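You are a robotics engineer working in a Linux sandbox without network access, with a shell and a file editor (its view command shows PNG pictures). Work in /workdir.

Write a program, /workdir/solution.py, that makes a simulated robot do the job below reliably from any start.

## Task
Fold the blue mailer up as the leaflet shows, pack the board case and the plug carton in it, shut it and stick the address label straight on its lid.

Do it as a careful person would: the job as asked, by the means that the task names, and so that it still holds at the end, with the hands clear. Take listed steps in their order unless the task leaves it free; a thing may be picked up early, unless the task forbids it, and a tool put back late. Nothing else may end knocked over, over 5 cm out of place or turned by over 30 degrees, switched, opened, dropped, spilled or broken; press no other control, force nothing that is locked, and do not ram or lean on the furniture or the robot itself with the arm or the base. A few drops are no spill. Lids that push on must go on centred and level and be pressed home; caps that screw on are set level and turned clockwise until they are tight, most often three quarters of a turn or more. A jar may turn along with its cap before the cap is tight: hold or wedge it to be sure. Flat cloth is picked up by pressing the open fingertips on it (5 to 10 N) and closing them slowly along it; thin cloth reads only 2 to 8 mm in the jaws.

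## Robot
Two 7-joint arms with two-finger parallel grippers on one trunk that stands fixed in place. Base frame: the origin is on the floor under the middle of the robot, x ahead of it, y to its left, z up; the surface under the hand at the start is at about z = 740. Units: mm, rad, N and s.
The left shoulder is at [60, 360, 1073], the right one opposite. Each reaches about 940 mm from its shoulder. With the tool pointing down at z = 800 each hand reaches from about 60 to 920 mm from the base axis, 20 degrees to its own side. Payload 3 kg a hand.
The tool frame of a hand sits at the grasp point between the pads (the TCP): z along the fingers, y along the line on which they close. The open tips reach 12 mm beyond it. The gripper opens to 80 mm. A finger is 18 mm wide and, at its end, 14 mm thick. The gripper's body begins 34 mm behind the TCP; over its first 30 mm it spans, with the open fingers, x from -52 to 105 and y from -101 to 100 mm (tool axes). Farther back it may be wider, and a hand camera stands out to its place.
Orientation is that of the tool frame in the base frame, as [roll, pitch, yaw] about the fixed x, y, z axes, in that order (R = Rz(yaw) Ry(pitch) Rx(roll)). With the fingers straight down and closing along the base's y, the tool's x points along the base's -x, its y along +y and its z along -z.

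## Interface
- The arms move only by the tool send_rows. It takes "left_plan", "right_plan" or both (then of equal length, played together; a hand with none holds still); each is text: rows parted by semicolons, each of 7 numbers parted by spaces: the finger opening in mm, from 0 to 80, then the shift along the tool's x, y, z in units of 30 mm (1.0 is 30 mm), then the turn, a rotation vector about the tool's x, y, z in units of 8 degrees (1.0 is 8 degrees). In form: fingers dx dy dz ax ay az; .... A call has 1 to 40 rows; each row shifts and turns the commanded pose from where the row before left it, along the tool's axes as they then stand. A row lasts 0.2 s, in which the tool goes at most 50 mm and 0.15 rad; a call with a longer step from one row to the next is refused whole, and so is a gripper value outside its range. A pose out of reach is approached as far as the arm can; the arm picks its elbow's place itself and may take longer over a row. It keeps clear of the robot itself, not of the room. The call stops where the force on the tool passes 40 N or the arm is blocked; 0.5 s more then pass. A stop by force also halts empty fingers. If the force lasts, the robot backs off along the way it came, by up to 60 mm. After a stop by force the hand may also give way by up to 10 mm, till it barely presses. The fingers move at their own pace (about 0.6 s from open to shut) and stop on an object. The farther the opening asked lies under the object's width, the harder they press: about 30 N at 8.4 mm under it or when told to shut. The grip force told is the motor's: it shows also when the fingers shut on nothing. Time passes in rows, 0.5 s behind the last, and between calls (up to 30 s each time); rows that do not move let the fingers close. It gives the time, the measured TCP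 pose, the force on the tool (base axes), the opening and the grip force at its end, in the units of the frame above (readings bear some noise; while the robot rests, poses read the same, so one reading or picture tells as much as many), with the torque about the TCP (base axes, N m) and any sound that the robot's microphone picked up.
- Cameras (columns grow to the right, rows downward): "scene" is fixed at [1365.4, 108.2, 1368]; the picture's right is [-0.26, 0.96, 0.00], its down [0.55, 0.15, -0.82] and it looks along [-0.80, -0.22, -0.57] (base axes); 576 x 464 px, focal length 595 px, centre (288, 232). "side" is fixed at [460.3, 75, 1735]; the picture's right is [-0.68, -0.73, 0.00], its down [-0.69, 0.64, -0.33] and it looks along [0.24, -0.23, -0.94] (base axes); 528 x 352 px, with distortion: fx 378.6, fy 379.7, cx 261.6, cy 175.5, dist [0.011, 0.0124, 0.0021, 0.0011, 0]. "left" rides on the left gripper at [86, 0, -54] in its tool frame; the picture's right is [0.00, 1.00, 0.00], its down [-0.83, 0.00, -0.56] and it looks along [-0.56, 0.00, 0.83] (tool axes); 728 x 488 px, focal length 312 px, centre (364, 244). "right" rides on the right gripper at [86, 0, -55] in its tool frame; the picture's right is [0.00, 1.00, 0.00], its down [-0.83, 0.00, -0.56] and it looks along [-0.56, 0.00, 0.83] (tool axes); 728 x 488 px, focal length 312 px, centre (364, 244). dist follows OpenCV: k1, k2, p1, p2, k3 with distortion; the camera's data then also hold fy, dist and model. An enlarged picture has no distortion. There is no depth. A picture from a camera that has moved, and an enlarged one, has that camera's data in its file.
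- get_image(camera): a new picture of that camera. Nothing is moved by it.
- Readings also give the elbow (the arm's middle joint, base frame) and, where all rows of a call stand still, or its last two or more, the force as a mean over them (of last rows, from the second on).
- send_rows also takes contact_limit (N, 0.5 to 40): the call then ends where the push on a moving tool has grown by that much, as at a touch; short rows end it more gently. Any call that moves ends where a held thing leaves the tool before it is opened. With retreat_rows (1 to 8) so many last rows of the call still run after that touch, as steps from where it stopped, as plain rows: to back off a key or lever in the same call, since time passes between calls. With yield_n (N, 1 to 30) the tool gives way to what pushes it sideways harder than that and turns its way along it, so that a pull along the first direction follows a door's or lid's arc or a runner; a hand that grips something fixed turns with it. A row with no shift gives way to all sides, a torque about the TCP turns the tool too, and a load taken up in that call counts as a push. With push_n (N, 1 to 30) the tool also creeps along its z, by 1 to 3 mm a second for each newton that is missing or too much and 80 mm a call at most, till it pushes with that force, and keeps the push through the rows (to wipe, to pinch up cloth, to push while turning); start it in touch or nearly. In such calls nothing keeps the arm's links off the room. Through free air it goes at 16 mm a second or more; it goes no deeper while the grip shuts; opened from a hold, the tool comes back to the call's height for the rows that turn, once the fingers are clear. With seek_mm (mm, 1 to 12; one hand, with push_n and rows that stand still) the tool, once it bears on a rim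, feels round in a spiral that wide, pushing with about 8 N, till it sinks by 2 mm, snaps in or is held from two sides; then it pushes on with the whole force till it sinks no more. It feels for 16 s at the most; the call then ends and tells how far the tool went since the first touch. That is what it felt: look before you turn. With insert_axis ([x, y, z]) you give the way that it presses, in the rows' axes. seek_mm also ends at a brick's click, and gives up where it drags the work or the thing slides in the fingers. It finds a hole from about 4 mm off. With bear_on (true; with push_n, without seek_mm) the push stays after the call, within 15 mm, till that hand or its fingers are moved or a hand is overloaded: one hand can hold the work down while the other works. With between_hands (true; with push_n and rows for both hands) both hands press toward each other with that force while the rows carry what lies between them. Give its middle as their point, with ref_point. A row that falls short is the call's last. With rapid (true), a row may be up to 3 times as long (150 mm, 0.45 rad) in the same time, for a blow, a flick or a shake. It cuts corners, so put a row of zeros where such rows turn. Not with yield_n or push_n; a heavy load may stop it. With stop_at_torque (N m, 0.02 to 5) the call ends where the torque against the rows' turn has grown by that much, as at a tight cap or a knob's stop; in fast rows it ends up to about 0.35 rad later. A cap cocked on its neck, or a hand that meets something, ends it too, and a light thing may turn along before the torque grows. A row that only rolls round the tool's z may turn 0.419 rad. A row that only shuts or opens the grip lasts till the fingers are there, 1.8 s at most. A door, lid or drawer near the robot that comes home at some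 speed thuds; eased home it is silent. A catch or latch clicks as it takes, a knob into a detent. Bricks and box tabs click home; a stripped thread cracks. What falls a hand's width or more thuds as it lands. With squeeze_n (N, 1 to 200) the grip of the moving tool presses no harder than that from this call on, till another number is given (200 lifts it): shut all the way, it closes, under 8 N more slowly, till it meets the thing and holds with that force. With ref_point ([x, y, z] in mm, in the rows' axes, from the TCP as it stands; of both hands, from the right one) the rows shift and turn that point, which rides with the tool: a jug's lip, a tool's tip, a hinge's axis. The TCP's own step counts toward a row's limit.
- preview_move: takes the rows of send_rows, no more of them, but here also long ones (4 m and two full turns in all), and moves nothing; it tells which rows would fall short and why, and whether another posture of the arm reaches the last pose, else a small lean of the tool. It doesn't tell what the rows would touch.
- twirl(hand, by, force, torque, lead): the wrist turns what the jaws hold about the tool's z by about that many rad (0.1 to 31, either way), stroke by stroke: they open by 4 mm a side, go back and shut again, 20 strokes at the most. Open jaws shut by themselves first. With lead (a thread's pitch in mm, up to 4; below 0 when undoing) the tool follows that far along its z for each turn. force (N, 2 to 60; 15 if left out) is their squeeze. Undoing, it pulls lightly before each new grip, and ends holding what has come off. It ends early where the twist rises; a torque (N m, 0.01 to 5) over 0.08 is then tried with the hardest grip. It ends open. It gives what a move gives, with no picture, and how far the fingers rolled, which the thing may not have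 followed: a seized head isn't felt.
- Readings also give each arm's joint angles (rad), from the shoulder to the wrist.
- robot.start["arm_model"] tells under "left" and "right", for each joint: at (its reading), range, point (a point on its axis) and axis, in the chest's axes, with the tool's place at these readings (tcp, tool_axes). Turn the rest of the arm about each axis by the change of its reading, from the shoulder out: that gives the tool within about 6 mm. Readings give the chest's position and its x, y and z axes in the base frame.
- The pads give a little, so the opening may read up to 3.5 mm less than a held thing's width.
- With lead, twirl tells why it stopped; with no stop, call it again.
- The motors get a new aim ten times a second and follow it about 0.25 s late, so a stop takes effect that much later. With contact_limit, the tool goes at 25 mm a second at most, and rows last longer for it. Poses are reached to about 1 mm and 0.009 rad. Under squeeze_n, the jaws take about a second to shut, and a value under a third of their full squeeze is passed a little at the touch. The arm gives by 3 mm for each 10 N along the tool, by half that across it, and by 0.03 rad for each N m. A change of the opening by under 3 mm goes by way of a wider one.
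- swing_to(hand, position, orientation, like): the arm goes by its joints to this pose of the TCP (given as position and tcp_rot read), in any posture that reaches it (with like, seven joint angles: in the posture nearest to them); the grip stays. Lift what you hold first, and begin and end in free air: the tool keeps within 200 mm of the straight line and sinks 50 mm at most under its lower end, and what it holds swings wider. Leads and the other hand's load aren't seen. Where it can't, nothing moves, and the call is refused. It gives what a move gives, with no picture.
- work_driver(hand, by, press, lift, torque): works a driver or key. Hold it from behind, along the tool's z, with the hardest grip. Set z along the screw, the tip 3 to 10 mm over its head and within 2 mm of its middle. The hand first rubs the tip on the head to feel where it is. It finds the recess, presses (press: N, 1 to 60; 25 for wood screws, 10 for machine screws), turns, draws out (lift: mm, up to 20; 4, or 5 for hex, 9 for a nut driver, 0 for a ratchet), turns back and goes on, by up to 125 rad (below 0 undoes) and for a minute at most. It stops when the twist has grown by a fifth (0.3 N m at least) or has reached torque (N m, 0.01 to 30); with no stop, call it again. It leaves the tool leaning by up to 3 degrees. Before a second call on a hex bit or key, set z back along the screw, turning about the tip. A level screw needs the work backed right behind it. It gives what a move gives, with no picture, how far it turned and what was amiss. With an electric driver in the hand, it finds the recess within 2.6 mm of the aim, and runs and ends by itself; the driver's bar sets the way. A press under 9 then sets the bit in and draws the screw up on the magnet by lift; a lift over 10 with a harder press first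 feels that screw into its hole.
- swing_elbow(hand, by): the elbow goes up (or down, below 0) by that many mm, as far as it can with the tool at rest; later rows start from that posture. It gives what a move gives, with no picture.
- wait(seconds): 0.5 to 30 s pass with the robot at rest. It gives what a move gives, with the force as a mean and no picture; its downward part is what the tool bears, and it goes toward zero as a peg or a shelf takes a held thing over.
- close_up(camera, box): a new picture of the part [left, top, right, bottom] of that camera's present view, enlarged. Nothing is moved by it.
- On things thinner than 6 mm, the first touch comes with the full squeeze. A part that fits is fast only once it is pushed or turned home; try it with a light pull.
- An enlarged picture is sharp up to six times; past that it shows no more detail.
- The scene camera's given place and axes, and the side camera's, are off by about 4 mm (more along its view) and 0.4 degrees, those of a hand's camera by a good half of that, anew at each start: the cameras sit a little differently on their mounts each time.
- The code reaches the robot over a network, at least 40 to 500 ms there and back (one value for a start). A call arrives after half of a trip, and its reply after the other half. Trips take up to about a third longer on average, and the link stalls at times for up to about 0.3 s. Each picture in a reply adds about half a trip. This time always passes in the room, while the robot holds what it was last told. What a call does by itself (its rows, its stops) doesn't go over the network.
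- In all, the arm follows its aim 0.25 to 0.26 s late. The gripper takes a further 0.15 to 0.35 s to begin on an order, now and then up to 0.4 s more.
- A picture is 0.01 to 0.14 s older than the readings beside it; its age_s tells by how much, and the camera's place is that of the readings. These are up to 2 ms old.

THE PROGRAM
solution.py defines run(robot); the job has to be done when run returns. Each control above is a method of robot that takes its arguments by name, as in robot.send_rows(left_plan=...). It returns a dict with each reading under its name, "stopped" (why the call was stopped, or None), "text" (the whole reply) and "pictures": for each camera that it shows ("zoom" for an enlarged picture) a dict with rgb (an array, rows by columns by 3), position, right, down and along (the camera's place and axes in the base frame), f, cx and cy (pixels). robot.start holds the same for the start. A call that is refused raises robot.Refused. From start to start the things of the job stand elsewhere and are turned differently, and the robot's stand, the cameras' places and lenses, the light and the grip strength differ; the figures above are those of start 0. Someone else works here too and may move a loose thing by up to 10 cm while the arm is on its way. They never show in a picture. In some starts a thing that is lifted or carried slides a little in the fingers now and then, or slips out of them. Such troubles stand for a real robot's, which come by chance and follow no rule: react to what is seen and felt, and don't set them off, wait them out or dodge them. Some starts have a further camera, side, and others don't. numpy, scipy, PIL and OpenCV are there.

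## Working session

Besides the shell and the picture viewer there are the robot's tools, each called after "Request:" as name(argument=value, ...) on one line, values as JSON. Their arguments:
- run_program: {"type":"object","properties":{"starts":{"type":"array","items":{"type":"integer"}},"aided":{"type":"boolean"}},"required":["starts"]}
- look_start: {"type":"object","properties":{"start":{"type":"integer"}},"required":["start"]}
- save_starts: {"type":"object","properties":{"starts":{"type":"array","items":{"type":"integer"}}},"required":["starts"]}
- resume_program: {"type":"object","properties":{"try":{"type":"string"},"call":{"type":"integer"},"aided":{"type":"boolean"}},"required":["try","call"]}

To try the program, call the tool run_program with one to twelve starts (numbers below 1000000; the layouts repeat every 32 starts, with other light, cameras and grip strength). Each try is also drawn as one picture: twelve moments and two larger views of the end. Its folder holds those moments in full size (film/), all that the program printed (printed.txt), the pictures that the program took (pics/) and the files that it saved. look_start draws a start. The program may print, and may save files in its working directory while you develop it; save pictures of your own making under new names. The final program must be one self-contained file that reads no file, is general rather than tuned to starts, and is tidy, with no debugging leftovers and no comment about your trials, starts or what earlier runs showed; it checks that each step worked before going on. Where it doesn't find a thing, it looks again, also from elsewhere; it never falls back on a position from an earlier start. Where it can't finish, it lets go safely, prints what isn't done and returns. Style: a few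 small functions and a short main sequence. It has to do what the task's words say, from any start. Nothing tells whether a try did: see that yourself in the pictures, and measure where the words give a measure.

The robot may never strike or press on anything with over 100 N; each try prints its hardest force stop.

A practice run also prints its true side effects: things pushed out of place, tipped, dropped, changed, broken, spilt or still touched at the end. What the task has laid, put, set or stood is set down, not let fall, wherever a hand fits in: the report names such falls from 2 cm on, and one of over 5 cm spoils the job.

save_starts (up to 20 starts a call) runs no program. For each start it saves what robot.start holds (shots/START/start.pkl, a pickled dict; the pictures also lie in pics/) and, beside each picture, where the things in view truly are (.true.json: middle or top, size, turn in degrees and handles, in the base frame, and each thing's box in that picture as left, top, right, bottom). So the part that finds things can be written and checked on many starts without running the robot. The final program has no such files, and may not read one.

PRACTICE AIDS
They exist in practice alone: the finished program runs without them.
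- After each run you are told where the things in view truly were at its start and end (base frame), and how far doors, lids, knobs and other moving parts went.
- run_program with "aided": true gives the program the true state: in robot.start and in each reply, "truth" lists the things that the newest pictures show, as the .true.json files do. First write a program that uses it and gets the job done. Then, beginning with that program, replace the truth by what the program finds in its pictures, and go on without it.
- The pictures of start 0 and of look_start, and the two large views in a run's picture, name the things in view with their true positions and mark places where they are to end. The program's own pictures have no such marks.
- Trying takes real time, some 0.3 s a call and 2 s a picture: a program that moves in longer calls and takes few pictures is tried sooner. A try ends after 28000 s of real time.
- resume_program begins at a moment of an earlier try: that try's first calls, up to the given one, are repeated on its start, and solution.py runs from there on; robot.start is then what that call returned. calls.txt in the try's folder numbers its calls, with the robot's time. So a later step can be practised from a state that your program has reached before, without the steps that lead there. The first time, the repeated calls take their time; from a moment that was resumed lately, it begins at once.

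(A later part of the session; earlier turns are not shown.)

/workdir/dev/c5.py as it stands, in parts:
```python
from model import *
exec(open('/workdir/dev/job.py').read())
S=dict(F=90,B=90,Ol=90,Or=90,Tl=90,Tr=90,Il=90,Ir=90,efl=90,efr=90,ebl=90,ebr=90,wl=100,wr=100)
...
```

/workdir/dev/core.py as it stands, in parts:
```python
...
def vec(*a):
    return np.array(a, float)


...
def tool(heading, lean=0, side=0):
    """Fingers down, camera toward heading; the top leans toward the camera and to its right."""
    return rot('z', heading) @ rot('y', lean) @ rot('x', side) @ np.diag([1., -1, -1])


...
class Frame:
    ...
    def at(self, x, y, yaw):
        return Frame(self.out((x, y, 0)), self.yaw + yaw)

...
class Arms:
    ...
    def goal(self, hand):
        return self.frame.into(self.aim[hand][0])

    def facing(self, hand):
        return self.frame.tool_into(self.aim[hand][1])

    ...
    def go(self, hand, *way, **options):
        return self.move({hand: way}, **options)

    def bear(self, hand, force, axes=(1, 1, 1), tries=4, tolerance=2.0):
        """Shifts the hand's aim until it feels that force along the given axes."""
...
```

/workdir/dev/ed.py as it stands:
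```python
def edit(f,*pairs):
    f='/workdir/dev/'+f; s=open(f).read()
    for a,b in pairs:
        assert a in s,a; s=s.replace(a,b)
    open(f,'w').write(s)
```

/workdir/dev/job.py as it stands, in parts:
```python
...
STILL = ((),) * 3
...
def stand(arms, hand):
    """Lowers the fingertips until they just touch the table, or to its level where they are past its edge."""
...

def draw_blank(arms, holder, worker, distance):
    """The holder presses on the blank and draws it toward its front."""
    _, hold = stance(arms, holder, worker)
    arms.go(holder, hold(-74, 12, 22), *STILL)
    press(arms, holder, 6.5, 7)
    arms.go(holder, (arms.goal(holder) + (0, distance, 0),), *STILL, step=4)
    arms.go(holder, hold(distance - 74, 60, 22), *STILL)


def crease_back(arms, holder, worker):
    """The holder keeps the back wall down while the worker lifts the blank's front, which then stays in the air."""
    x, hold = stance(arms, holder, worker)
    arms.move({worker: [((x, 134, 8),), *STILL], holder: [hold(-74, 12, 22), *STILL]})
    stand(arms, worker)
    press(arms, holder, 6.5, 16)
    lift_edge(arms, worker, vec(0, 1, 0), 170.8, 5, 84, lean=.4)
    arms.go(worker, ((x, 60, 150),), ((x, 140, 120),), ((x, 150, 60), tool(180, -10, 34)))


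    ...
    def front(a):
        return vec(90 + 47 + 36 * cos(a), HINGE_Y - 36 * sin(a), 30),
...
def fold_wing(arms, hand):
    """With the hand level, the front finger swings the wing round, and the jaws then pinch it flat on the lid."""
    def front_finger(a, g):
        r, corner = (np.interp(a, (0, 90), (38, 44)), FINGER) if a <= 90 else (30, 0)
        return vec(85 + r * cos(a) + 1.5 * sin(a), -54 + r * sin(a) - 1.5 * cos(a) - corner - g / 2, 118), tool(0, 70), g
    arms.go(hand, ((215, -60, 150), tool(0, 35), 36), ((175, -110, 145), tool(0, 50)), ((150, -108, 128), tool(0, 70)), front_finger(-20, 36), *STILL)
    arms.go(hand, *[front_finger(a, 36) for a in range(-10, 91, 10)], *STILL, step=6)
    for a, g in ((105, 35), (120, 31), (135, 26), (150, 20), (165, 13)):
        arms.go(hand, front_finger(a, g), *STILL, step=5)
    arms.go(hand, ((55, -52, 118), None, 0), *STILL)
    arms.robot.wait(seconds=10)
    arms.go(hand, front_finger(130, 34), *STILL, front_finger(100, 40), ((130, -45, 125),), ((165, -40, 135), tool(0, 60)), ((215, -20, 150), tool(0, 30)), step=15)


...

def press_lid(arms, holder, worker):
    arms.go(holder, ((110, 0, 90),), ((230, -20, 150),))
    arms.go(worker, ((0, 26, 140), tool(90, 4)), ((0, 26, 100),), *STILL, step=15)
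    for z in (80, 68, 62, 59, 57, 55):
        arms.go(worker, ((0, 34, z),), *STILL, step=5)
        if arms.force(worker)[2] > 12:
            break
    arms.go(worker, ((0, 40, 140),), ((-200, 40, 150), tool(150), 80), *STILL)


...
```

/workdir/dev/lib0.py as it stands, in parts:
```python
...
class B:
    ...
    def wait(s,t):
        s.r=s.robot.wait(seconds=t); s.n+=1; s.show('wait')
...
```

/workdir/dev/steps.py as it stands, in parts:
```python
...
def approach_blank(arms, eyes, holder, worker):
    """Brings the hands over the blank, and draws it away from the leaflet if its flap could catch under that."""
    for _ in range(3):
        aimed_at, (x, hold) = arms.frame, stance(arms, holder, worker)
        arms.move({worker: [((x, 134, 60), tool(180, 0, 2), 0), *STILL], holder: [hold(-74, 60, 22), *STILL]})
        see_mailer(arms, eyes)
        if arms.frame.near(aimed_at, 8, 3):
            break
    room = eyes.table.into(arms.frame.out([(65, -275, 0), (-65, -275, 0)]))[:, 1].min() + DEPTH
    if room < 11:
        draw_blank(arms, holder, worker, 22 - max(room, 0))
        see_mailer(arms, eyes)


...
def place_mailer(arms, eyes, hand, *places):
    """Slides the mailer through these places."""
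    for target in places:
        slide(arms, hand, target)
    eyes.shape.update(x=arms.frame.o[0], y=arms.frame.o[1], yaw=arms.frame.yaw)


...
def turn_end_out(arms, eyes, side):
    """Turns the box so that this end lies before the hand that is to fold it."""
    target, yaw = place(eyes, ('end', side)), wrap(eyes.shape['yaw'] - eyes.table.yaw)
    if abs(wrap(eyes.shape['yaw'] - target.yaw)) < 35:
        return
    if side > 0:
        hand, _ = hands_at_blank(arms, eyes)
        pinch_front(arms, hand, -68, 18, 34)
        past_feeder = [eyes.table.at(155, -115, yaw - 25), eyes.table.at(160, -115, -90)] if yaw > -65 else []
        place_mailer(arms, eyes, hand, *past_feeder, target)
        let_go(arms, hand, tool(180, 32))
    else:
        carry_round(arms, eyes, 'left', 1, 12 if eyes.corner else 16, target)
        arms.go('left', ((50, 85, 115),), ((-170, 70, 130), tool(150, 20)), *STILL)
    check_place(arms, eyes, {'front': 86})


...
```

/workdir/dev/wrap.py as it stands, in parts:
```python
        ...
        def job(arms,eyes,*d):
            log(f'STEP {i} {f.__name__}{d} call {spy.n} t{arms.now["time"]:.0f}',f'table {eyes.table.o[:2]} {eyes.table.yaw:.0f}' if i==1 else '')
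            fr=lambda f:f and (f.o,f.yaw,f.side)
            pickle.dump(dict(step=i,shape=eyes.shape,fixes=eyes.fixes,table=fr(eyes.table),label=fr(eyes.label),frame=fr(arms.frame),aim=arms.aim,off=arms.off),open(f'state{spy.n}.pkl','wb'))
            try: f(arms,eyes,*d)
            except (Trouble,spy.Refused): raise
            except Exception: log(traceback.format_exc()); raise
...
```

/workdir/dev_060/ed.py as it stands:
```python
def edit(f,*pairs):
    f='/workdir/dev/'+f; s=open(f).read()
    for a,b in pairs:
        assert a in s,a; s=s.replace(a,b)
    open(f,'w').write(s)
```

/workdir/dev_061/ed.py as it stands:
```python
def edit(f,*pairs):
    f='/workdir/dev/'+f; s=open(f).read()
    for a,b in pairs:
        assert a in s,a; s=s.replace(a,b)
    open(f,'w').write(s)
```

```bash
cd /workdir; cp -r dev dev_067; for d in runs/067_start*; do echo "${d#runs/}: $(grep -E '^PRINT' $d/log.txt | cut -c7-110 | tr '\n' '|') $(grep ^END $d/log.txt | cut -c1-130)"; done
```

```text
067_start102: Trouble in packing the board case: the fingers have shut on nothing|The mailer is packed, shut and labelled.| END B=86 F=91 Il=91 Ir=89 L=96 Ol=90 Or=90 T=83 Tl=89 Tr=90 ebl=90 ebr=90 efl=90 efr=90 wl=103 wr=103
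067_start103: The mailer is packed, shut and labelled.| END B=84 F=91 Il=91 Ir=87 L=98 Ol=90 Or=90 T=81 Tl=88 Tr=92 ebl=89 ebr=89 efl=90 efr=90 wl=103 wr=103
067_start113: The mailer is packed, shut and labelled.| END B=87 F=91 Il=90 Ir=92 L=95 Ol=90 Or=90 T=84 Tl=89 Tr=88 ebl=90 ebr=90 efl=90 efr=90 wl=103 wr=103
067_start116: The mailer is packed, shut and labelled.| END B=85 F=91 Il=92 Ir=87 L=97 Ol=90 Or=90 T=82 Tl=87 Tr=92 ebl=90 ebr=90 efl=90 efr=90 wl=103 wr=103
067_start120: The mailer is packed, shut and labelled.| END B=87 F=91 Il=92 Ir=93 L=95 Ol=90 Or=90 T=84 Tl=87 Tr=87 ebl=90 ebr=90 efl=90 efr=90 wl=103 wr=103
067_start122: The mailer is packed, shut and labelled.| END B=86 F=91 Il=92 Ir=91 L=96 Ol=90 Or=90 T=83 Tl=87 Tr=88 ebl=90 ebr=90 efl=90 efr=90 wl=103 wr=103
067_start124: The mailer is packed, shut and labelled.| END B=84 F=91 Il=94 Ir=94 L=99 Ol=90 Or=90 T=80 Tl=85 Tr=85 ebl=90 ebr=90 efl=90 efr=90 wl=103 wr=103
067_start125: The mailer is packed, shut and labelled.| END B=87 F=91 Il=93 Ir=92 L=96 Ol=90 Or=90 T=84 Tl=86 Tr=87 ebl=90 ebr=90 efl=90 efr=90 wl=103 wr=103
067_start96: The mailer is packed, shut and labelled.| END B=88 F=91 Il=91 Ir=87 L=95 Ol=90 Or=90 T=84 Tl=89 Tr=92 ebl=90 ebr=90 efl=90 efr=90 wl=103 wr=103
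067_start97: The mailer is packed, shut and labelled.| END B=84 F=91 Il=91 Ir=88 L=98 Ol=90 Or=90 T=81 Tl=88 Tr=92 ebl=89 ebr=89 efl=90 efr=90 wl=103 wr=103
067_start98: Trouble in packing the board case: the board case has slipped out of the fingers|The mailer is packed, shut and labelled.| END B=87 F=91 Il=93 Ir=87 L=96 Ol=90 Or=90 T=84 Tl=86 Tr=92 ebl=90 ebr=90 efl=90 efr=90 wl=103 wr=103
067_start99: The mailer is packed, shut and labelled.| END B=85 F=91 Il=91 Ir=88 L=97 Ol=90 Or=90 T=82 Tl=88 Tr=92 ebl=90 ebr=90 efl=90 efr=90 wl=103 wr=103
```

```bash
cd /workdir; ./sm 067 30 | cut -c1-900 | grep -vE 'left the tool|out of reach' | head -14; for d in runs/0[3-5]*_start*; do f=$d/log.txt; [ -f $f ] && grep -q fold_wing $f && echo "$d $(grep -E 'fold_wing' $f | grep -oE 'wait|w[lr]=[0-9]+' | tr '\n' ' ' | cut -c1-150)"; done | tail -8; ls runs/067_start124/film runs/067_start124/pics | tail -8
```

```text
96: #41 raise_front limit at 40 N (the readings are from after the stop); the commanded pose is no
98: #79 slide limit at 40 N (the readings are from after the stop); the commanded pose is no
98: Trouble in packing the board case: the board case has slipped out of the fingers
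99: #38 crease_back limit at 40 N (the readings are from after the stop); the commanded pose is no
102: Trouble in packing the board case: the fingers have shut on nothing
116: #23 draw_blank limit at 40 N (the readings are from after the stop); the commanded pose is no
116: #24 draw_blank limit at 40 N (the readings are from after the stop); the commanded pose is no
116: #85 slide forearm leant on something, up to 7 N | stops so far: 2, the hardest at 40 N
116: #86 slide forearm leant on something, up to 29 N | stops so far: 2, the hardest at 40 N
116: #87 let_go forearm leant on something, up to 27 N | stops so far: 2, the hardest at 40 N
120: #23 draw_blank limit at 40 N (the readings are from after the stop); the commanded pose is no
124: #163 fold_ears limit at 40 N (the readings are from after the stop); the commanded pose is no
runs/046_start0 wl=88 wl=105 wl=120 wl=132 wl=144 wl=159 wl=172 wait wr=89 wr=102 wr=115 wr=130 wr=145 wr=160 wr=172 wait 
runs/052_start0 wl=86 wl=99 wl=112 wl=126 wl=141 wl=158 wl=172 wait wr=87 wr=99 wr=118 wr=129 wr=143 wr=160 wr=172 wait 
runs/052_start7 wl=89 wl=100 wl=117 wl=130 wl=144 wl=159 wl=172 wait wr=89 wr=108 wr=124 wr=132 wr=146 wr=160 wr=172 wait wl=94 
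514_scene.json
514_scene.png
515_left.json
515_left.png
516_right.json
516_right.png
517_scene.json
517_scene.png
```

```bash
cd /workdir; python3 - <<'EOF'
from PIL import Image
import glob
ims=[]
for s in (124,96):
    p=sorted(glob.glob(f'runs/067_start{s}/pics/*_left.png'))[-1]; q=sorted(glob.glob(f'runs/067_start{s}/pics/*_right.png'))[-1]
    ims+=[Image.open(p),Image.open(q)]
W=Image.new('RGB',(1456,976))
for k,i in enumerate(ims): W.paste(i,(728*(k%2),488*(k//2)))
W.save('/tmp/m.png')
EOF
```

```text
(no output)
```

View /tmp/m.png

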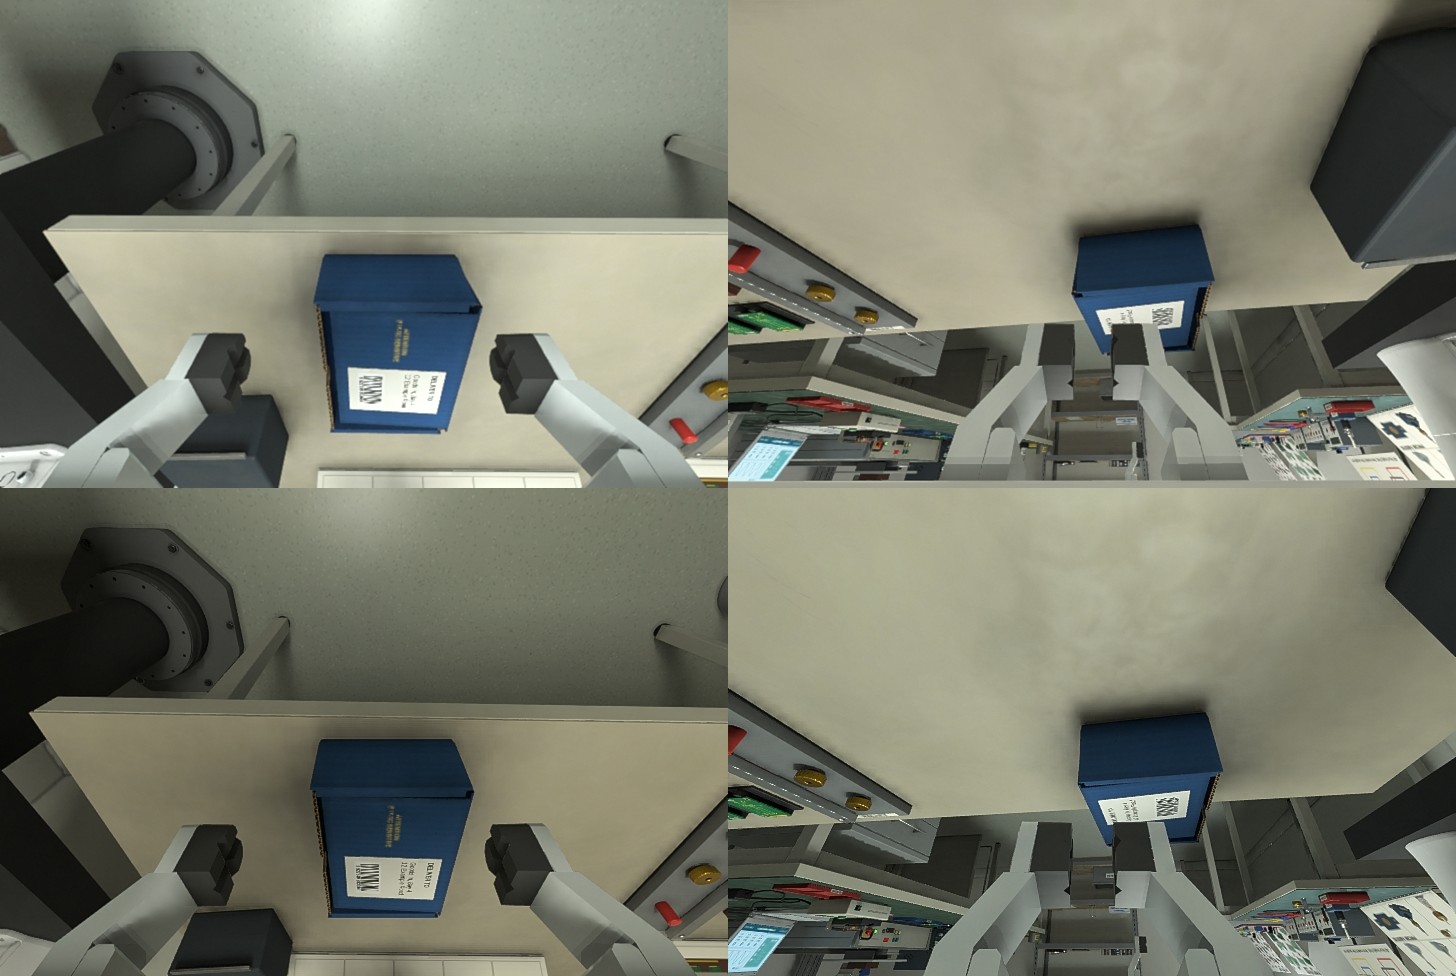

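```bash
cd /workdir; RUN=067 ./lc 116 21 27 200; echo; RUN=067 ./lc 120 21 26 160; echo; awk '/^#/{n=substr($1,2)+0} n>=80&&n<=92' runs/067_start116/log.txt | grep -v get_image | cut -c1-330; echo; Q=1 RUN=067 ./lc 98 77 81 230; Q=1 RUN=067 ./lc 99 37 39 230;  Q=1 RUN=067 ./lc 96 40 43 230; Q=1 RUN=067 ./lc 124 162 165 200
```

```text
#21 draw_blank<approach_blank t28 R[-18 -73 11] g70 f[0 0 -0] 
#22 press<draw_blank t30 R[-18 -73 6] g71 f[-3 -0 8] M[628,-55,742]/-16/0 
#23 draw_blank<approach_blank t31 R[-16 -65 6] g70 f[0 0 1] M[629,-53,742]/-16/0 stopped in row 4 (right hand): the force on the tool passed its limit at 40 N (the readings are from after the stop)
#24 draw_blank<approach_blank t33 R[-16 -55 6] g70 f[-0 -0 1 ] M[629,-52,742]/-16/0 stopped in row 6 (right hand): the force on the tool passed its limit at 40 N (the readings are from after the stop)
#25 draw_blank<approach_blank t35 R[-15 -55 6] g70 f[-2 -6 12 ] M[630,-52,742]/-16/0 
#26 draw_blank<approach_blank t37 R[-10 -52 59] g70 f[0 0 -0] 

#21 draw_blank<approach_blank t24 R[-17 -73 12] g70 f[0 0 0] 
#22 press<draw_blank t25 R[-17 -73 6] g70 f[-1 1 8] M[588,-95,742]/16/0 
#23 draw_blank<approach_blank t27 R[-15 -66 6] g70 f[0 0 1] M[588,-93,742]/16/0 stopped in row 6 (right hand): the force on the tool passed its limit at 40 N (t
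#24 draw_blank<approach_blank t28 L[55 133 59] g0 f[0 0 0] M[588,-93,741]/16/0 
#25 draw_blank<approach_blank t30 R[-16 -63 6] g70 f[0 -5 8] M[588,-92,742]/16/0 
#26 draw_blank<approach_blank t31 R[-13 -59 59] g70 f[0 0 -0] 

SEE mailer True cpu0 (630,-54,-17) err(-1,-1,-0.5) q[0.75] front=71 back=99 lid=0 flap=2 backE+=-41 backE-=-42 || B=98 F=69 T=1 ebl=-73 ebr=-42 efl=-10 efr=-10
STEP 3 turn_ears_in(1,) call 81 t192 
#82 pinch_front<turn_end_out t196 L[-69.6 66. 34.5] g46 f[-0.2 0.4 -0.1] B=95 M[631,-53,741]/-17/0  stops so far: 2, the hardest at 40 N
#83 pinch_front<turn_end_out t198 L[-67.3 56.1 35. ] g3 f[0.3 -0.1 0.1] B=93 F=90 M[630,-55,742]/-17/0 C[831,-195,748]/1/0  stops so far: 2, the hardest at 40 N
#84 slide<place_mailer t202 L[-66.5 55.9 35.1] g3 f[2.1 -2. 4.6] M[546,7,742]/-42/0 C[831,-196,748]/3/0  stops so far: 2, the hardest at 40 N
#85 slide<place_mailer t207 L[-68.2 57. 34.8] g3 f[1.8 -1.9 2.9] q[-0.2 0.8 0.6 2. -0.3 0.4 -1.1] B=88 M[551,9,741]/-91/0  the left forearm leant on something, up to 7 N | stops so far: 2, the hardest at 40 N
#86 slide<place_mailer t210 L[-64.6 55.1 36.1] g3 f[13.5 -7.5 3.5] B=92 F=87 M[625,5,742]/-89/1  the left forearm leant on something, up to 29 N | stops so far: 2, the hardest at 40 N
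#87 let_go<turn_end_out t215 L[-104.3 66.9 91.8] g46 f[1.6 0.1 0.5] q[-0.5 0.9 0.8 1.8 -0.2 0.6 -1.4] M[624,3,741]/-88/0  the left forearm leant on something, up to 27 N | stops so far: 2, the hardest at 40 N
#88 raise_elbow<let_go elbow left t217 [-0.5  0.9  0.8  1.8 -0.2  0.6 -1.4] -> [-0.   0.7  0.3  1.8  0.6  0.6 -1.8] 
SEE mailer True cpu1 (624,2,-88) err(-0,-1,0.0) q[0.49, 0.49] front=86 back=92 lid=-17 flap=2 backE+=-41 backE-=-42 || B=92 F=86 ebl=-73 ebr=-42 efl=-10 efr=-10
#92 pinch_front<hold_front t221 L[-61. 65.4 34.1] g46 f[-0.5 -0.4 -0.8]   stops so far: 2, the hardest at 40 N

#77 pinch_front<turn_end_out t179 L[-68 55 34] g2 f[0 0 -0] B=92 F=90 M[588,-36,742]/17/0 
#78 slide<place_mailer t182 L[-65 55 34] g2 f[1 -0 2] B=90 M[510,5,742]/-8/0 
#79 slide<place_mailer t184 L[-77 -42 34] g2 f[-1 1 0] B=88 M[509,5,742]/-24/0 stopped in row 8 (left hand): the force on the tool passed its limit at 40 N (the readings are from after the stop)
#80 slide<place_mailer t190 L[-67 56 35 ] g2 f[-1 -1 4] q[-0 0 0 2 -0 0 -0] B=85 M[512,7,742]/-90/0 
#81 slide<place_mailer t191 L[-67 56 35 ] g2 f[-0 -1 4] q[-0 0 0 2 -0 0 -0] 
#37 lift_edge<crease_back t51 L[55 -29 152] g0 f[-0 1 -2] fr[-3 -5 19] B=82 F=6 Ol=2 Or=2 M[582,-55,799]/-15/82 ebr=-3 
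#38 crease_back t52 L[56 -29 153 ] g0 f[0 0 1 ] fr[0 0 3] M[582,-55,799]/-16/83 ebr=0 stopped in row 1 (right hand): the force on the tool passed its limit at 40 N (the readings are from after the stop)
#39 crease_back t53 R[-16 -75 6] g70 f[0 -3 15] M[582,-55,798]/-16/83 
#40 raise_front t69 L[55 105 28] g0 f[0 0 -5] R[-3 10 14] g70 f[-0 0 13 ] B=33 F=23 M[621,-44,750]/8/9 
#41 press<raise_front t71 fl[1 4 -2] R[-3 10 7] g70 f[-0 -1 5] F=39 M[621,-45,743]/7/2 stopped in row 5 (right hand): the force on the tool passed its limit at 40 N (the readings are from after the stop)
#42 press<raise_front t73 fl[1 0 -3] R[-3 11 5 ] g70 f[-1 -4 20 ] F=43 M[621,-44,741]/7/0 
#43 bear<press t74 fl[2 1 -3] R[-3 11 5 ] g70 f[-0 -4 18] 
#162 fold_ears t361 L[117 -114 39] g0 f[0 -0 -0] fr[1 3 8] 
#163 fold_ears t362 L[120 -112 43] g61 f[-0 -0 -0] B=91 M[563,6,742]/-90/0 ebr=-11 stopped in row 1 (left hand): the force on the tool passed its limit at 40 N (the readings are from after the stop)
#164 fold_ears t364 R[-52 56 39] g3 f[-3 3 9] 
#165 fold_ears t367 L[117 -102 40 ] g80 f[-0 -1 0] fr[-3 3 10] M[563,7,742]/-90/0 ebr=33 
```

```bash
cd /workdir; grep -l leant runs/06[2-7]_start*/log.txt | while read f; do echo "$f: $(grep leant $f | sed -E 's/^(#[0-9]+ [a-z_<]+).*the (left|right) ([a-z]+) leant.*up to ([0-9]+) N.*/\1 \2 \3 \4;/' | tr '\n' ' ' | cut -c1-250)"; done; for d in runs/06[47]_start*; do echo -n "${d#runs/0} $(awk '/^STEP 3/{p=1} /^STEP 4/{p=0} p' $d/log.txt | grep -E 'slide|let_go' | grep -oE 'q\[[^]]*\]' | tail -1); "; done; echo; sed -n 1,116p dev/emu.py | grep -n -iE 'elbow|link|wrist' | cut -c1-220; cat dev/clear.py | head -24 | cut -c1-220
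```

```text
runs/063_start46/log.txt: #65 raise_back<fold_back left forearm 8; #66 raise_back<fold_back left forearm 6; #68 raise_back<fold_back left forearm 4; #69 raise_back<fold_back left forearm 5; #70 raise_back<fold_back left forearm 7; #73 raise_back<fold_back left forearm 15; #74
runs/063_start50/log.txt: #64 raise_back<fold_back left forearm 13; #65 raise_back<fold_back left forearm 19; #66 raise_back<fold_back left forearm 19; #228 pinch_side<carry_round left forearm 8; #229 pinch_side<carry_round left forearm 9; #230 slide<place_mailer left forearm
runs/063_start59/log.txt: #102 raise_back<fold_back left forearm 8; #103 raise_back<fold_back left forearm 7; #104 raise_back<fold_back left forearm 4; #107 raise_back<fold_back left forearm 11; #108 raise_back<fold_back left forearm 8; #110 raise_back<fold_back left forearm 
runs/064_start72/log.txt: #392 fold_wing<turn_wings_in right forearm 24; #393 fold_wing<turn_wings_in right forearm 20; 
runs/067_start116/log.txt: #85 slide<place_mailer left forearm 7; #86 slide<place_mailer left forearm 29; #87 let_go<turn_end_out left forearm 27; 
64_start45 q[-0.7 1. 1. 1.9 -0.5 0.5 -1.1]; 64_start49 q[-0.6 1. 1. 1.9 -0.5 0.5 -1. ]; 64_start51 q[-0.7 1.1 1.1 1.9 -0.6 0.6 -1.1]; 64_start52 ; 64_start53 q[-0.6 1.1 1. 1.7 -0.5 0.7 -1.1]; 64_start54 q[-0.7 1.1 1.1 1.9 -0.7 0.6 -1. ]; 64_start55 q[-0.7 1.1 1.1 1.9 -0.7 0.6 -1. ]; 64_start58 q[-0.8 1.1 1.1 1.9 -0.7 0.6 -1. ]; 64_start72 q[-0.7 1.1 1.1 1.9 -0.7 0.6 -1. ]; 64_start78 ; 64_start82 ; 64_start91 ; 67_start102 q[-0.7 1. 1. 2. -0.4 0.5 -1.2]; 67_start103 q[-0.6 1.1 1. 1.8 -0.6 0.6 -1. ]; 67_start113 q[-0.5 1. 1. 1.9 -0.4 0.5 -1.1]; 67_start116 q[-0.5 0.9 0.8 1.8 -0.2 0.6 -1.4]; 67_start120 q[-0.5 1.1 1. 1.7 -0.6 0.6 -1. ]; 67_start122 q[-0.8 1.1 1.1 1.9 -0.7 0.6 -1. ];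 67_start124 q[-0.7 1.1 1.1 1.9 -0.6 0.6 -1.1]; 67_start125 q[-0.7 1.1 1.1 1.9 -0.6 0.6 -1.1]; 67_start96 q[-0.6 1.1 1. 1.7 -0.5 0.7 -1.2]; 67_start97 q[-0.7 1.1 1.1 1.9 -0.7 0.6 -1. ]; 67_start98 q[-0.7 1.1 1.1 1.9 -0.7 0.6 -1. ]; 67_start99 q[-0.7 1.1 1.1 1.8 -0.6 0.6 -1.1]; 
43:        return [('wrist',W-5*a,W+80*a,54),('l6',c+20*z,c-40*z,48),('fore',W+90*a,W+70*a+180*f5,38),('fore2',W+200*f5,E,58),('elbow',E-60*s.A[3],E+60*s.A[3],60),('base',s.P[1]-330*UP,s.P[1]-100*UP,75),('shoulder',s.P[1
64:            r.update({h+'_position':a.p,h+'_tcp_rot':Rotation.from_matrix(a.R).as_euler('xyz'),h+'_wrist_force':np.zeros(3),h+'_grip_width':a.g,h+'_elbow':a.P[3],h+'_joint angles':a.q.copy()})
69:            if f.f_code.co_name not in('move','play','go','<lambda>','<listcomp>','<dictcomp>','send_rows','bear','press','raise_elbow','check','wait','<module>'): tags.append(f.f_code.co_name)
102:    def swing_elbow(s,hand,by):
103:        s.arm[hand].swing(); s.calls+=1; s.t+=1.5; s.times['elbow']+=1.5; s.check(s.where(),[hand]); return s.reply()
import sys; sys.path.insert(0,'/workdir/dev')
from lay import *
from core import *
BOXES=[(-9,9,-14,14,-46,0),(-18,18,-101,101,-112,-46),(-52,-30,-13,13,-94,-54),(72,106,-13,13,-96,-57),(-44,44,-44,44,-187,-120)]
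def hand_points(g=0):
    P=[]
    B=BOXES[1:]+[(-9,9,g/2,g/2+14,-46,0),(-9,9,-g/2-14,-g/2,-46,0)]
    for b in B:
        G=np.stack(np.meshgrid(*[np.linspace(b[i],b[i+1],max(2,int((b[i+1]-b[i])/6)+1)) for i in(0,2,4)]),-1).reshape(-1,3)
        P.append(G)
    return np.vstack(P)
def boxdist(P,c,size,yaw):
    q=np.abs((P-c)@rot('z',yaw))-np.array(size)/2
    return (np.linalg.norm(np.maximum(q,0),axis=1)+np.minimum(q.max(1),0)).min()
def obstacles(T,P):
    o={}
    lab=T['address label']
    fd=T.get('label feeder') or dict(centre=vec(*lab['centre'][:2],777)+rot('z',lab['yaw'])@vec(0,41,0),size=[120,118,75],yaw=lab['yaw'])
    for k,t in(('fd',fd),('lab',lab),('B',T['board case']),('P',T['plug carton'])): o[k]=boxdist(P,vec(*t['centre']),t['size'],t['yaw'])
    if 'leaflet' in T:
        L=T['leaflet']; q=(P-vec(*L['centre'][:2],740))@rot('z',L['yaw']+180); w,h=L['size'][1],L['size'][2]
        n=vec(0,h,w)/np.hypot(w,h); d=(q-vec(0,w/2,0))@n; d=np.where(np.abs(q[:,0])<215,d,np.maximum(d,np.abs(q[:,0])-210)); o['lf']=d.min()
    return o
def reach(h,p,R):
```

```bash
cd /workdir; awk '/^#/{n=substr($1,2)+0} n>=390&&n<=395' runs/064_start72/log.txt | grep -v get_image | sed 's/stops so far.*//' | cut -c1-260; for d in runs/06[47]_start*; do echo -n "${d#runs/0} $(awk '/^STEP 10/{p=1} /^STEP 11/{p=0} p' $d/log.txt | grep -E 'fold_wing.* R\[|elbow right' | head -2 | grep -oE 'q\[[^]]*\]|right t[0-9]+ \[[^]]*\]' | head -1 | tr -s ' '); "; done; echo; W=1000 dev/em 8 0; cat dev/c9.py | sed -n 1,61p | cut -c1-200 | tail -28
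```

```text
SEE mailer True cpu1 (563,8,-269) err(-2,-1,0.6) q[0.65] front=93 back=91 lid=0 flap=-0 frontE+=90 backE+=90 wing+=98 side+=93 frontE-=90 backE-=90 side-=91 || B=91 F=90 Il=90 Ir=88 L=-1 Ol=90 Or=90 Tl=89 Tr=91 ebl=90 ebr=90 efl=90 efr=90 wl=103 wr=-1
#392 fold_wing<turn_wings_in t868 fl[-2 2 5] R[153.3 -107.3 132.5] g36 f[1.1 0.7 -0.2] q[-0.5 0.8 0.6 1.9 1. 0.9 -2.3] M[565,9,742]/90/0 C[565,-22,751]/0/0 stopped in row 10 (right hand): the arm was blocked; the commanded pose is now the measured one the righ
#393 fold_wing<turn_wings_in t870 L[-25.5 55.2 37. ] g3 f[1.6 -0.9 2. ] M[564,8,742]/90/0 C[565,-22,752]/0/0  the right forearm leant on something, up to 20 N | 
#394 raise_elbow<fold_wing elbow right t871 [-0.5  0.8  0.6  1.9  1.   0.9 -2.3] -> [-0.2  0.7  0.3  1.8  1.2  1.1 -2.4] 
#395 fold_wing<turn_wings_in t874 fl[-1 0 4] R[121.3 -100.2 118.4] g36 f[-0. 0.1 -0.4] C[565,-22,751]/0/0 C[565,45,751]/-180/0  
64_start45 ; 64_start49 ; 64_start51 right t793 [-0.3 0.8 0.5 1.8 1.1 1. -2.4]; 64_start52 ; 64_start53 ; 64_start54 ; 64_start55 ; 64_start58 ; 64_start72 q[-0.5 0.8 0.6 1.9 1. 0.9 -2.3]; 64_start78 q[-0.1 1.3 0.9 1.3 0.5 0.7 -1.9]; 64_start82 q[0.4 1.4 0.9 0.9 0.6 0.6 -1.8]; 64_start91 q[0.3 1.5 1. 0.8 0.3 0.7 -1.7]; 67_start102 ; 67_start103 ; 67_start113 ; 67_start116 ; 67_start120 ; 67_start122 ; 67_start124 ; 67_start125 ; 67_start96 ; 67_start97 ; 67_start98 ; 67_start99 right t667 [-0.4 0.8 0.6 1.8 1.1 0.9 -2.4]; 
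== 8 t1072 calls 361['r', 'r'] fold_front raise_front: arms=9(palm/palm#27) table=1(l.palm#27) turn_ears_in1 fold_ears: feeder=9(r.fing#54) pack40 fetch: joint=9(rq7#219) pack40 draw_nearer: joint=9(rq7#220)
== 0 t1082 calls 357['r', 'r'] fold_front lift_edge: arms=34(cam/wrist#18) fold_front raise_front: arms=9(palm/palm#26) table=1(l.palm#26) turn_ears_in1 slide: card=4(l.wrist#47) turn_ears_in1 let_go: card=11(l.wrist#48)
    def card():
        if not eyes.shape or e.where().startswith(('raise_back','swing_lid','crease_flap','tuck_flap','press_lid','raise_front','lift_edge')): return None
        key=tuple(eyes.shape[v] for v in NAMES.values())
        if key not in cache: cache[key]=np.vstack(list(model.box(**dict(zip(NAMES,key))).values()))[::5]
        if e.where().startswith('slide'):
            h=min(HANDS,key=lambda h:a.aim[h][0][2]); m=e.arm[h]
            if 'grip' not in cache: b=eyes.box(); cache['grip']=(b.out(cache[key])-m.p)@m.R
            return cache['grip']@m.R.T+m.p
        cache.pop('grip',0); return eyes.box().out(cache[key])
    e.card=card; orig={k:G[k] for k in('draw_nearer','take','lock_side','peel_label')}
    def draw(arms,hand,spot,end,*r):
        k=min(('board case','plug carton'),key=lambda k:np.linalg.norm(fr(k).o-spot) if k in T else 1e9); t=T.pop(k); orig['draw_nearer'](arms,hand,spot,end,*r); T[k]={**t,'centre':[*end[:2],748]}
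    def take(arms,hand,item):
        T.pop(min(('board case','plug carton'),key=lambda k:np.linalg.norm(fr(k).o-item.o) if k in T else 1e9)); e.used.append(hand[0]); orig['take'](arms,hand,item)
    def lock(arms,hand): orig['lock_side'](arms,hand); arms.clicks=2
    def peel(arms,hand): T.pop('address label'); orig['peel_label'](arms,hand)
    G.update(draw_nearer=draw,take=take,lock_side=lock,peel_label=peel); e.used=[]; out=[]
    try:
        for name,step,*d in G['STEPS'][:upto]:
            e.notes.clear(); step(a,eyes,*d)
            out+=[f"  {step.__name__}{d[-1] if d else ''} "+r.replace('<'+step.__name__,'') for r in report(e,all,SKIP)]
    except G['Trouble'] as t: out.append(f'  TROUBLE {step.__name__} {t}')
    finally: G.update(orig)
    print(f'== {n} t{e.t:.0f} calls {e.calls}',e.used,*out,sep='\n' if out else ' ',flush=True); return e
SKIP={(w,'card') for w in('fold_ears','raise_side')}|{('lay_label','arms')}|{(w,'arms') for w in('fold_ears','straddle','lock_side')}|{(w,'cardh') for w in('fold_ears','raise_side','straddle','lock_si
if __name__=='__main__':
    for n in sys.argv[1:]: e=n.isdigit() and sim(int(n))
    if len(sys.argv)==2: print({k:round(v) for k,v in e.times.items()})
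```

```bash
cd /workdir/dev; cat > /tmp/e1.py <<'EOF'
from ed import edit
s=open('/workdir/dev/job.py').read(); a=s.index('def draw_blank'); b=s.index('def crease_back')
edit('job.py',(s[a:b],'''def push_blank(arms, hand):
    """The fingertips stand behind a back ear and push the blank toward its front."""
    back = arms.goal(hand), arms.facing(hand), arms.aim[hand][2]
    arms.go(hand, ((131, -126, 60), tool(-90, -2), 0), ((131, -126, 8),), *STILL)
    stand(arms, hand)
    arms.go(hand, (arms.goal(hand) + (0, 25, 0),), *STILL, step=4)
    arms.go(hand, ((131, -104, 10),), ((131, -104, 60),), back, *STILL)


'''),
('((150, -108, 128), tool(0, 70)), front_finger','((140, -108, 132), tool(0, 62)), front_finger'),
('''    arms.robot.wait(seconds=10)
''',''),
('''def press_lid(arms, holder, worker):
''','''def press_lid(arms, holder, worker):
    """Presses the lid home and draws it forward, which squares the back wall."""
'''),
('''            break
    arms.go(worker, ((0, 40, 140),)''','''            break
    arms.bear(worker, vec(0, -6, 13), tries=8, tolerance=1.5)
    arms.go(worker, ((0, 40, 140),)'''))
edit('steps.py',
('''    if room < 11:
        draw_blank(arms, holder, worker, 22 - max(room, 0))
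''','''    if room < 9 and not eyes.corner:
        push_blank(arms, holder)
'''),('and draws it away from','and pushes it away from'))
EOF
PYTHONPATH=$PYTHONPATH:. python3 /tmp/e1.py; cd ..; for L in 18 23; do sed -i -E "s/pinch_front\(arms, hand, -68, [0-9]+, 34\)/pinch_front(arms, hand, -68, $L, 34)/" dev/steps.py; ./mk dbg; dev/em $(seq 0 31) >/dev/null; echo "lean $L"; for n in $(seq 0 31); do r=$(grep -E 'turn_ears_in1 (slide|let_go|pinch_front<turn)|push_blank|fold_wing|TROUBLE' /tmp/em_$n.txt | sed -E 's/turn_ears_in1 //; s/<[a-z_]*//g; s/#[0-9]+//g' | tr -d '\n' | tr -s ' '); [ -n "$r" ] && echo -n "[$n$r] "; done | cut -c1-1700; echo; done
```

```text
lean 18
[0 slide: card=4(l.wrist) let_go: card=11(l.wrist)] [20 slide: card=11(l.wrist) let_go: card=12(l.wrist)] [21 slide: card=14(l.wrist)] [24 fold_front push_blank: arms=31(palm/wrist) slide: card=3(l.wrist) let_go: card=13(l.wrist)] [26 fold_front push_blank: arms=37(palm/wrist)] [30 slide: joint=5(lq1) card=13(l.wrist) turn_wings_in fold_wing: joint=1(lq1)] [31 slide: card=8(l.wrist) let_go: card=13(l.wrist)] 

lean 23
[1 pinch_front: jump=-52(lq5) slide: reach=-58(l) joint=0(lq5) let_go: reach=-66(l) joint=0(lq5) cardh=-17(l.palm) turn_wings_in fold_wing: reach=-231(l) joint=0(lq5)] [2 slide: reach=-54(l) joint=0(lq5) let_go: reach=-61(l) joint=0(lq5) cardh=-16(l.palm)] [3 slide: reach=-64(l) joint=0(lq5) let_go: reach=-71(l) joint=0(lq5) cardh=-18(l.palm) turn_wings_in fold_wing: reach=-149(l) joint=0(lq5)] [5 slide: reach=-59(l) joint=0(lq5) let_go: reach=-66(l) joint=0(lq5) cardh=-17(l.palm) turn_wings_in fold_wing: reach=-230(l) joint=0(lq5)] [8 slide: reach=-56(l) joint=0(lq5) let_go: reach=-63(l) joint=0(lq5) cardh=-18(l.palm) turn_wings_in fold_wing: reach=-226(l) joint=0(lq5)] [11 pinch_front: joint=12(lq7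) slide: reach=-61(l) joint=0(lq5) let_go: reach=-68(l) joint=0(lq5) cardh=-18(l.palm) turn_wings_in fold_wing: reach=-230(l) joint=0(lq5)] [12 pinch_front: jump=-50(lq5) slide: reach=-56(l) joint=0(lq5) let_go: reach=-63(l) joint=0(lq5) cardh=-18(l.palm) turn_wings_in fold_wing: reach=-226(l) joint=0(lq5)] [15 slide: reach=-66(l) joint=0(lq5) let_go: reach=-73(l) joint=0(lq5) cardh=-17(l.palm) turn_wings_in fold_wing: reach=-235(l) joint=0(lq5)] [19 slide: reach=-61(l) joint=0(lq5) let_go: reach=-68(l) joint=0(lq5) cardh=-18(l.palm)] [22 slide: reach=-55(l) joint=0(lq5) let_go: reach=-62(l) joint=0(lq5) cardh=-18(l.palm) turn_wings_in fold_wing: reach=-225(l) joint=0(lq5)] [23 pinch_front: joint=2(lq7) slide: reach=-55(l) joint=0(lq5) let_go: reach=-62(l) joint=0(lq5) cardh=-18(l.palm) turn_wings_in fold_wing: reach=-224(l) joint=0(lq5)] [24 fold_front push_blank: arms=31(palm/wrist)] [26 fold_front push_blank: arms=37(palm/wrist) pinch_front: joint=7(lq7) slide: reach=-57(l)
```

```bash
cd /workdir/dev; sed -i -E "s/pinch_front\(arms, hand, -68, [0-9]+, 34\)/pinch_front(arms, hand, -68, 18, 34)/" steps.py; cat > /tmp/e1.py <<'EOF'
from ed import edit
edit('steps.py',
('''        past_feeder = [eyes.table.at(155, -115, yaw - 25), eyes.table.at(160, -115, -90)] if yaw > -65 else []
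        place_mailer(arms, eyes, hand, *past_feeder, target)
''','''        past_feeder = [eyes.table.at(155, -115, yaw - 25), eyes.table.at(158, -115, -84)]
        place_mailer(arms, eyes, hand, *(past_feeder if yaw > -65 and not eyes.corner else [target]))
'''))
EOF
PYTHONPATH=$PYTHONPATH:. python3 /tmp/e1.py; cd ..; ./mk dbg; dev/em $(seq 0 31) >/dev/null; for n in $(seq 0 31); do r=$(grep -E 'turn_ears_in1 (slide|let_go|pinch_front)|push_blank|fold_wing|TROUBLE|reach=|jump' /tmp/em_$n.txt | sed -E 's/turn_ears_in1 //; s/<[a-z_]*//g; s/#[0-9]+//g' | tr -d '\n' | tr -s ' '); [ -n "$r" ] && echo -n "[$n$r] "; done | cut -c1-1800; echo
```

```text
[0 slide: card=2(l.wrist) pinch_front: card=-2(l.wrist)] [1 slide: card=4(l.wrist) pinch_front: card=0(l.wrist)] [2 slide: card=4(l.wrist) pinch_front: card=1(l.wrist)] [3 slide: card=3(l.wrist) pinch_front: card=-1(l.wrist)] [4 slide: card=4(l.wrist) pinch_front: card=0(l.wrist)] [5 slide: card=3(l.wrist) pinch_front: card=-0(l.wrist)] [6 slide: card=4(l.wrist) pinch_front: card=0(l.wrist)] [7 slide: card=0(l.wrist) pinch_front: card=-3(l.wrist)] [8 slide: card=4(l.wrist) pinch_front: card=-0(l.wrist)] [9 slide: card=-3(l.wrist) pinch_front: card=-5(l.wrist)] [10 slide: card=2(l.wrist) pinch_front: card=-2(l.wrist)] [11 slide: card=4(l.wrist) pinch_front: card=-0(l.wrist)] [12 slide: card=4(l.wrist) pinch_front: card=-0(l.wrist)] [13 slide: card=4(l.wrist) pinch_front: card=0(l.wrist)] [15 slide: card=3(l.wrist) pinch_front: card=-1(l.wrist)] [16 slide: card=-3(l.wrist) pinch_front: card=-5(l.wrist)] [17 slide: card=1(l.wrist) pinch_front: card=-3(l.wrist) shut_lid tuck_flap: jump=-47(rq5)] [18 roll_side-1 raise_side: jump=-91(lq1) joint=3(lq7) pack54 let_go: jump=-46(lq3) joint=11(lq4) pack54 put_in: jump=-64(lq5)] [19 slide: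 card=3(l.wrist) pinch_front: card=-1(l.wrist)] [20 slide: card=3(l.wrist) pinch_front: card=-1(l.wrist)] [21 slide: card=2(l.wrist) pinch_front: card=-2(l.wrist)] [22 slide: card=4(l.wrist) pinch_front: card=-0(l.wrist)] [23 slide: card=4(l.wrist) pinch_front: card=0(l.wrist)] [24 fold_front push_blank: arms=31(palm/wrist) slide: card=-0(l.wrist) pinch_front: card=-4(l.wrist)] [25 slide: card=-3(l.wrist) pinch_front: card=-5(l.wrist)] [26 fold_front push_blank: arms=37(palm/wrist) slide: card=4(l.wrist) pinch_front: card=0(l.wrist)] [27 roll_side-1 raise_side: jump=-96(lq1) joint=1(lq7)] [28 slide: card=3(l.wrist) pinch_front: card=-1(l.wrist)] [
```

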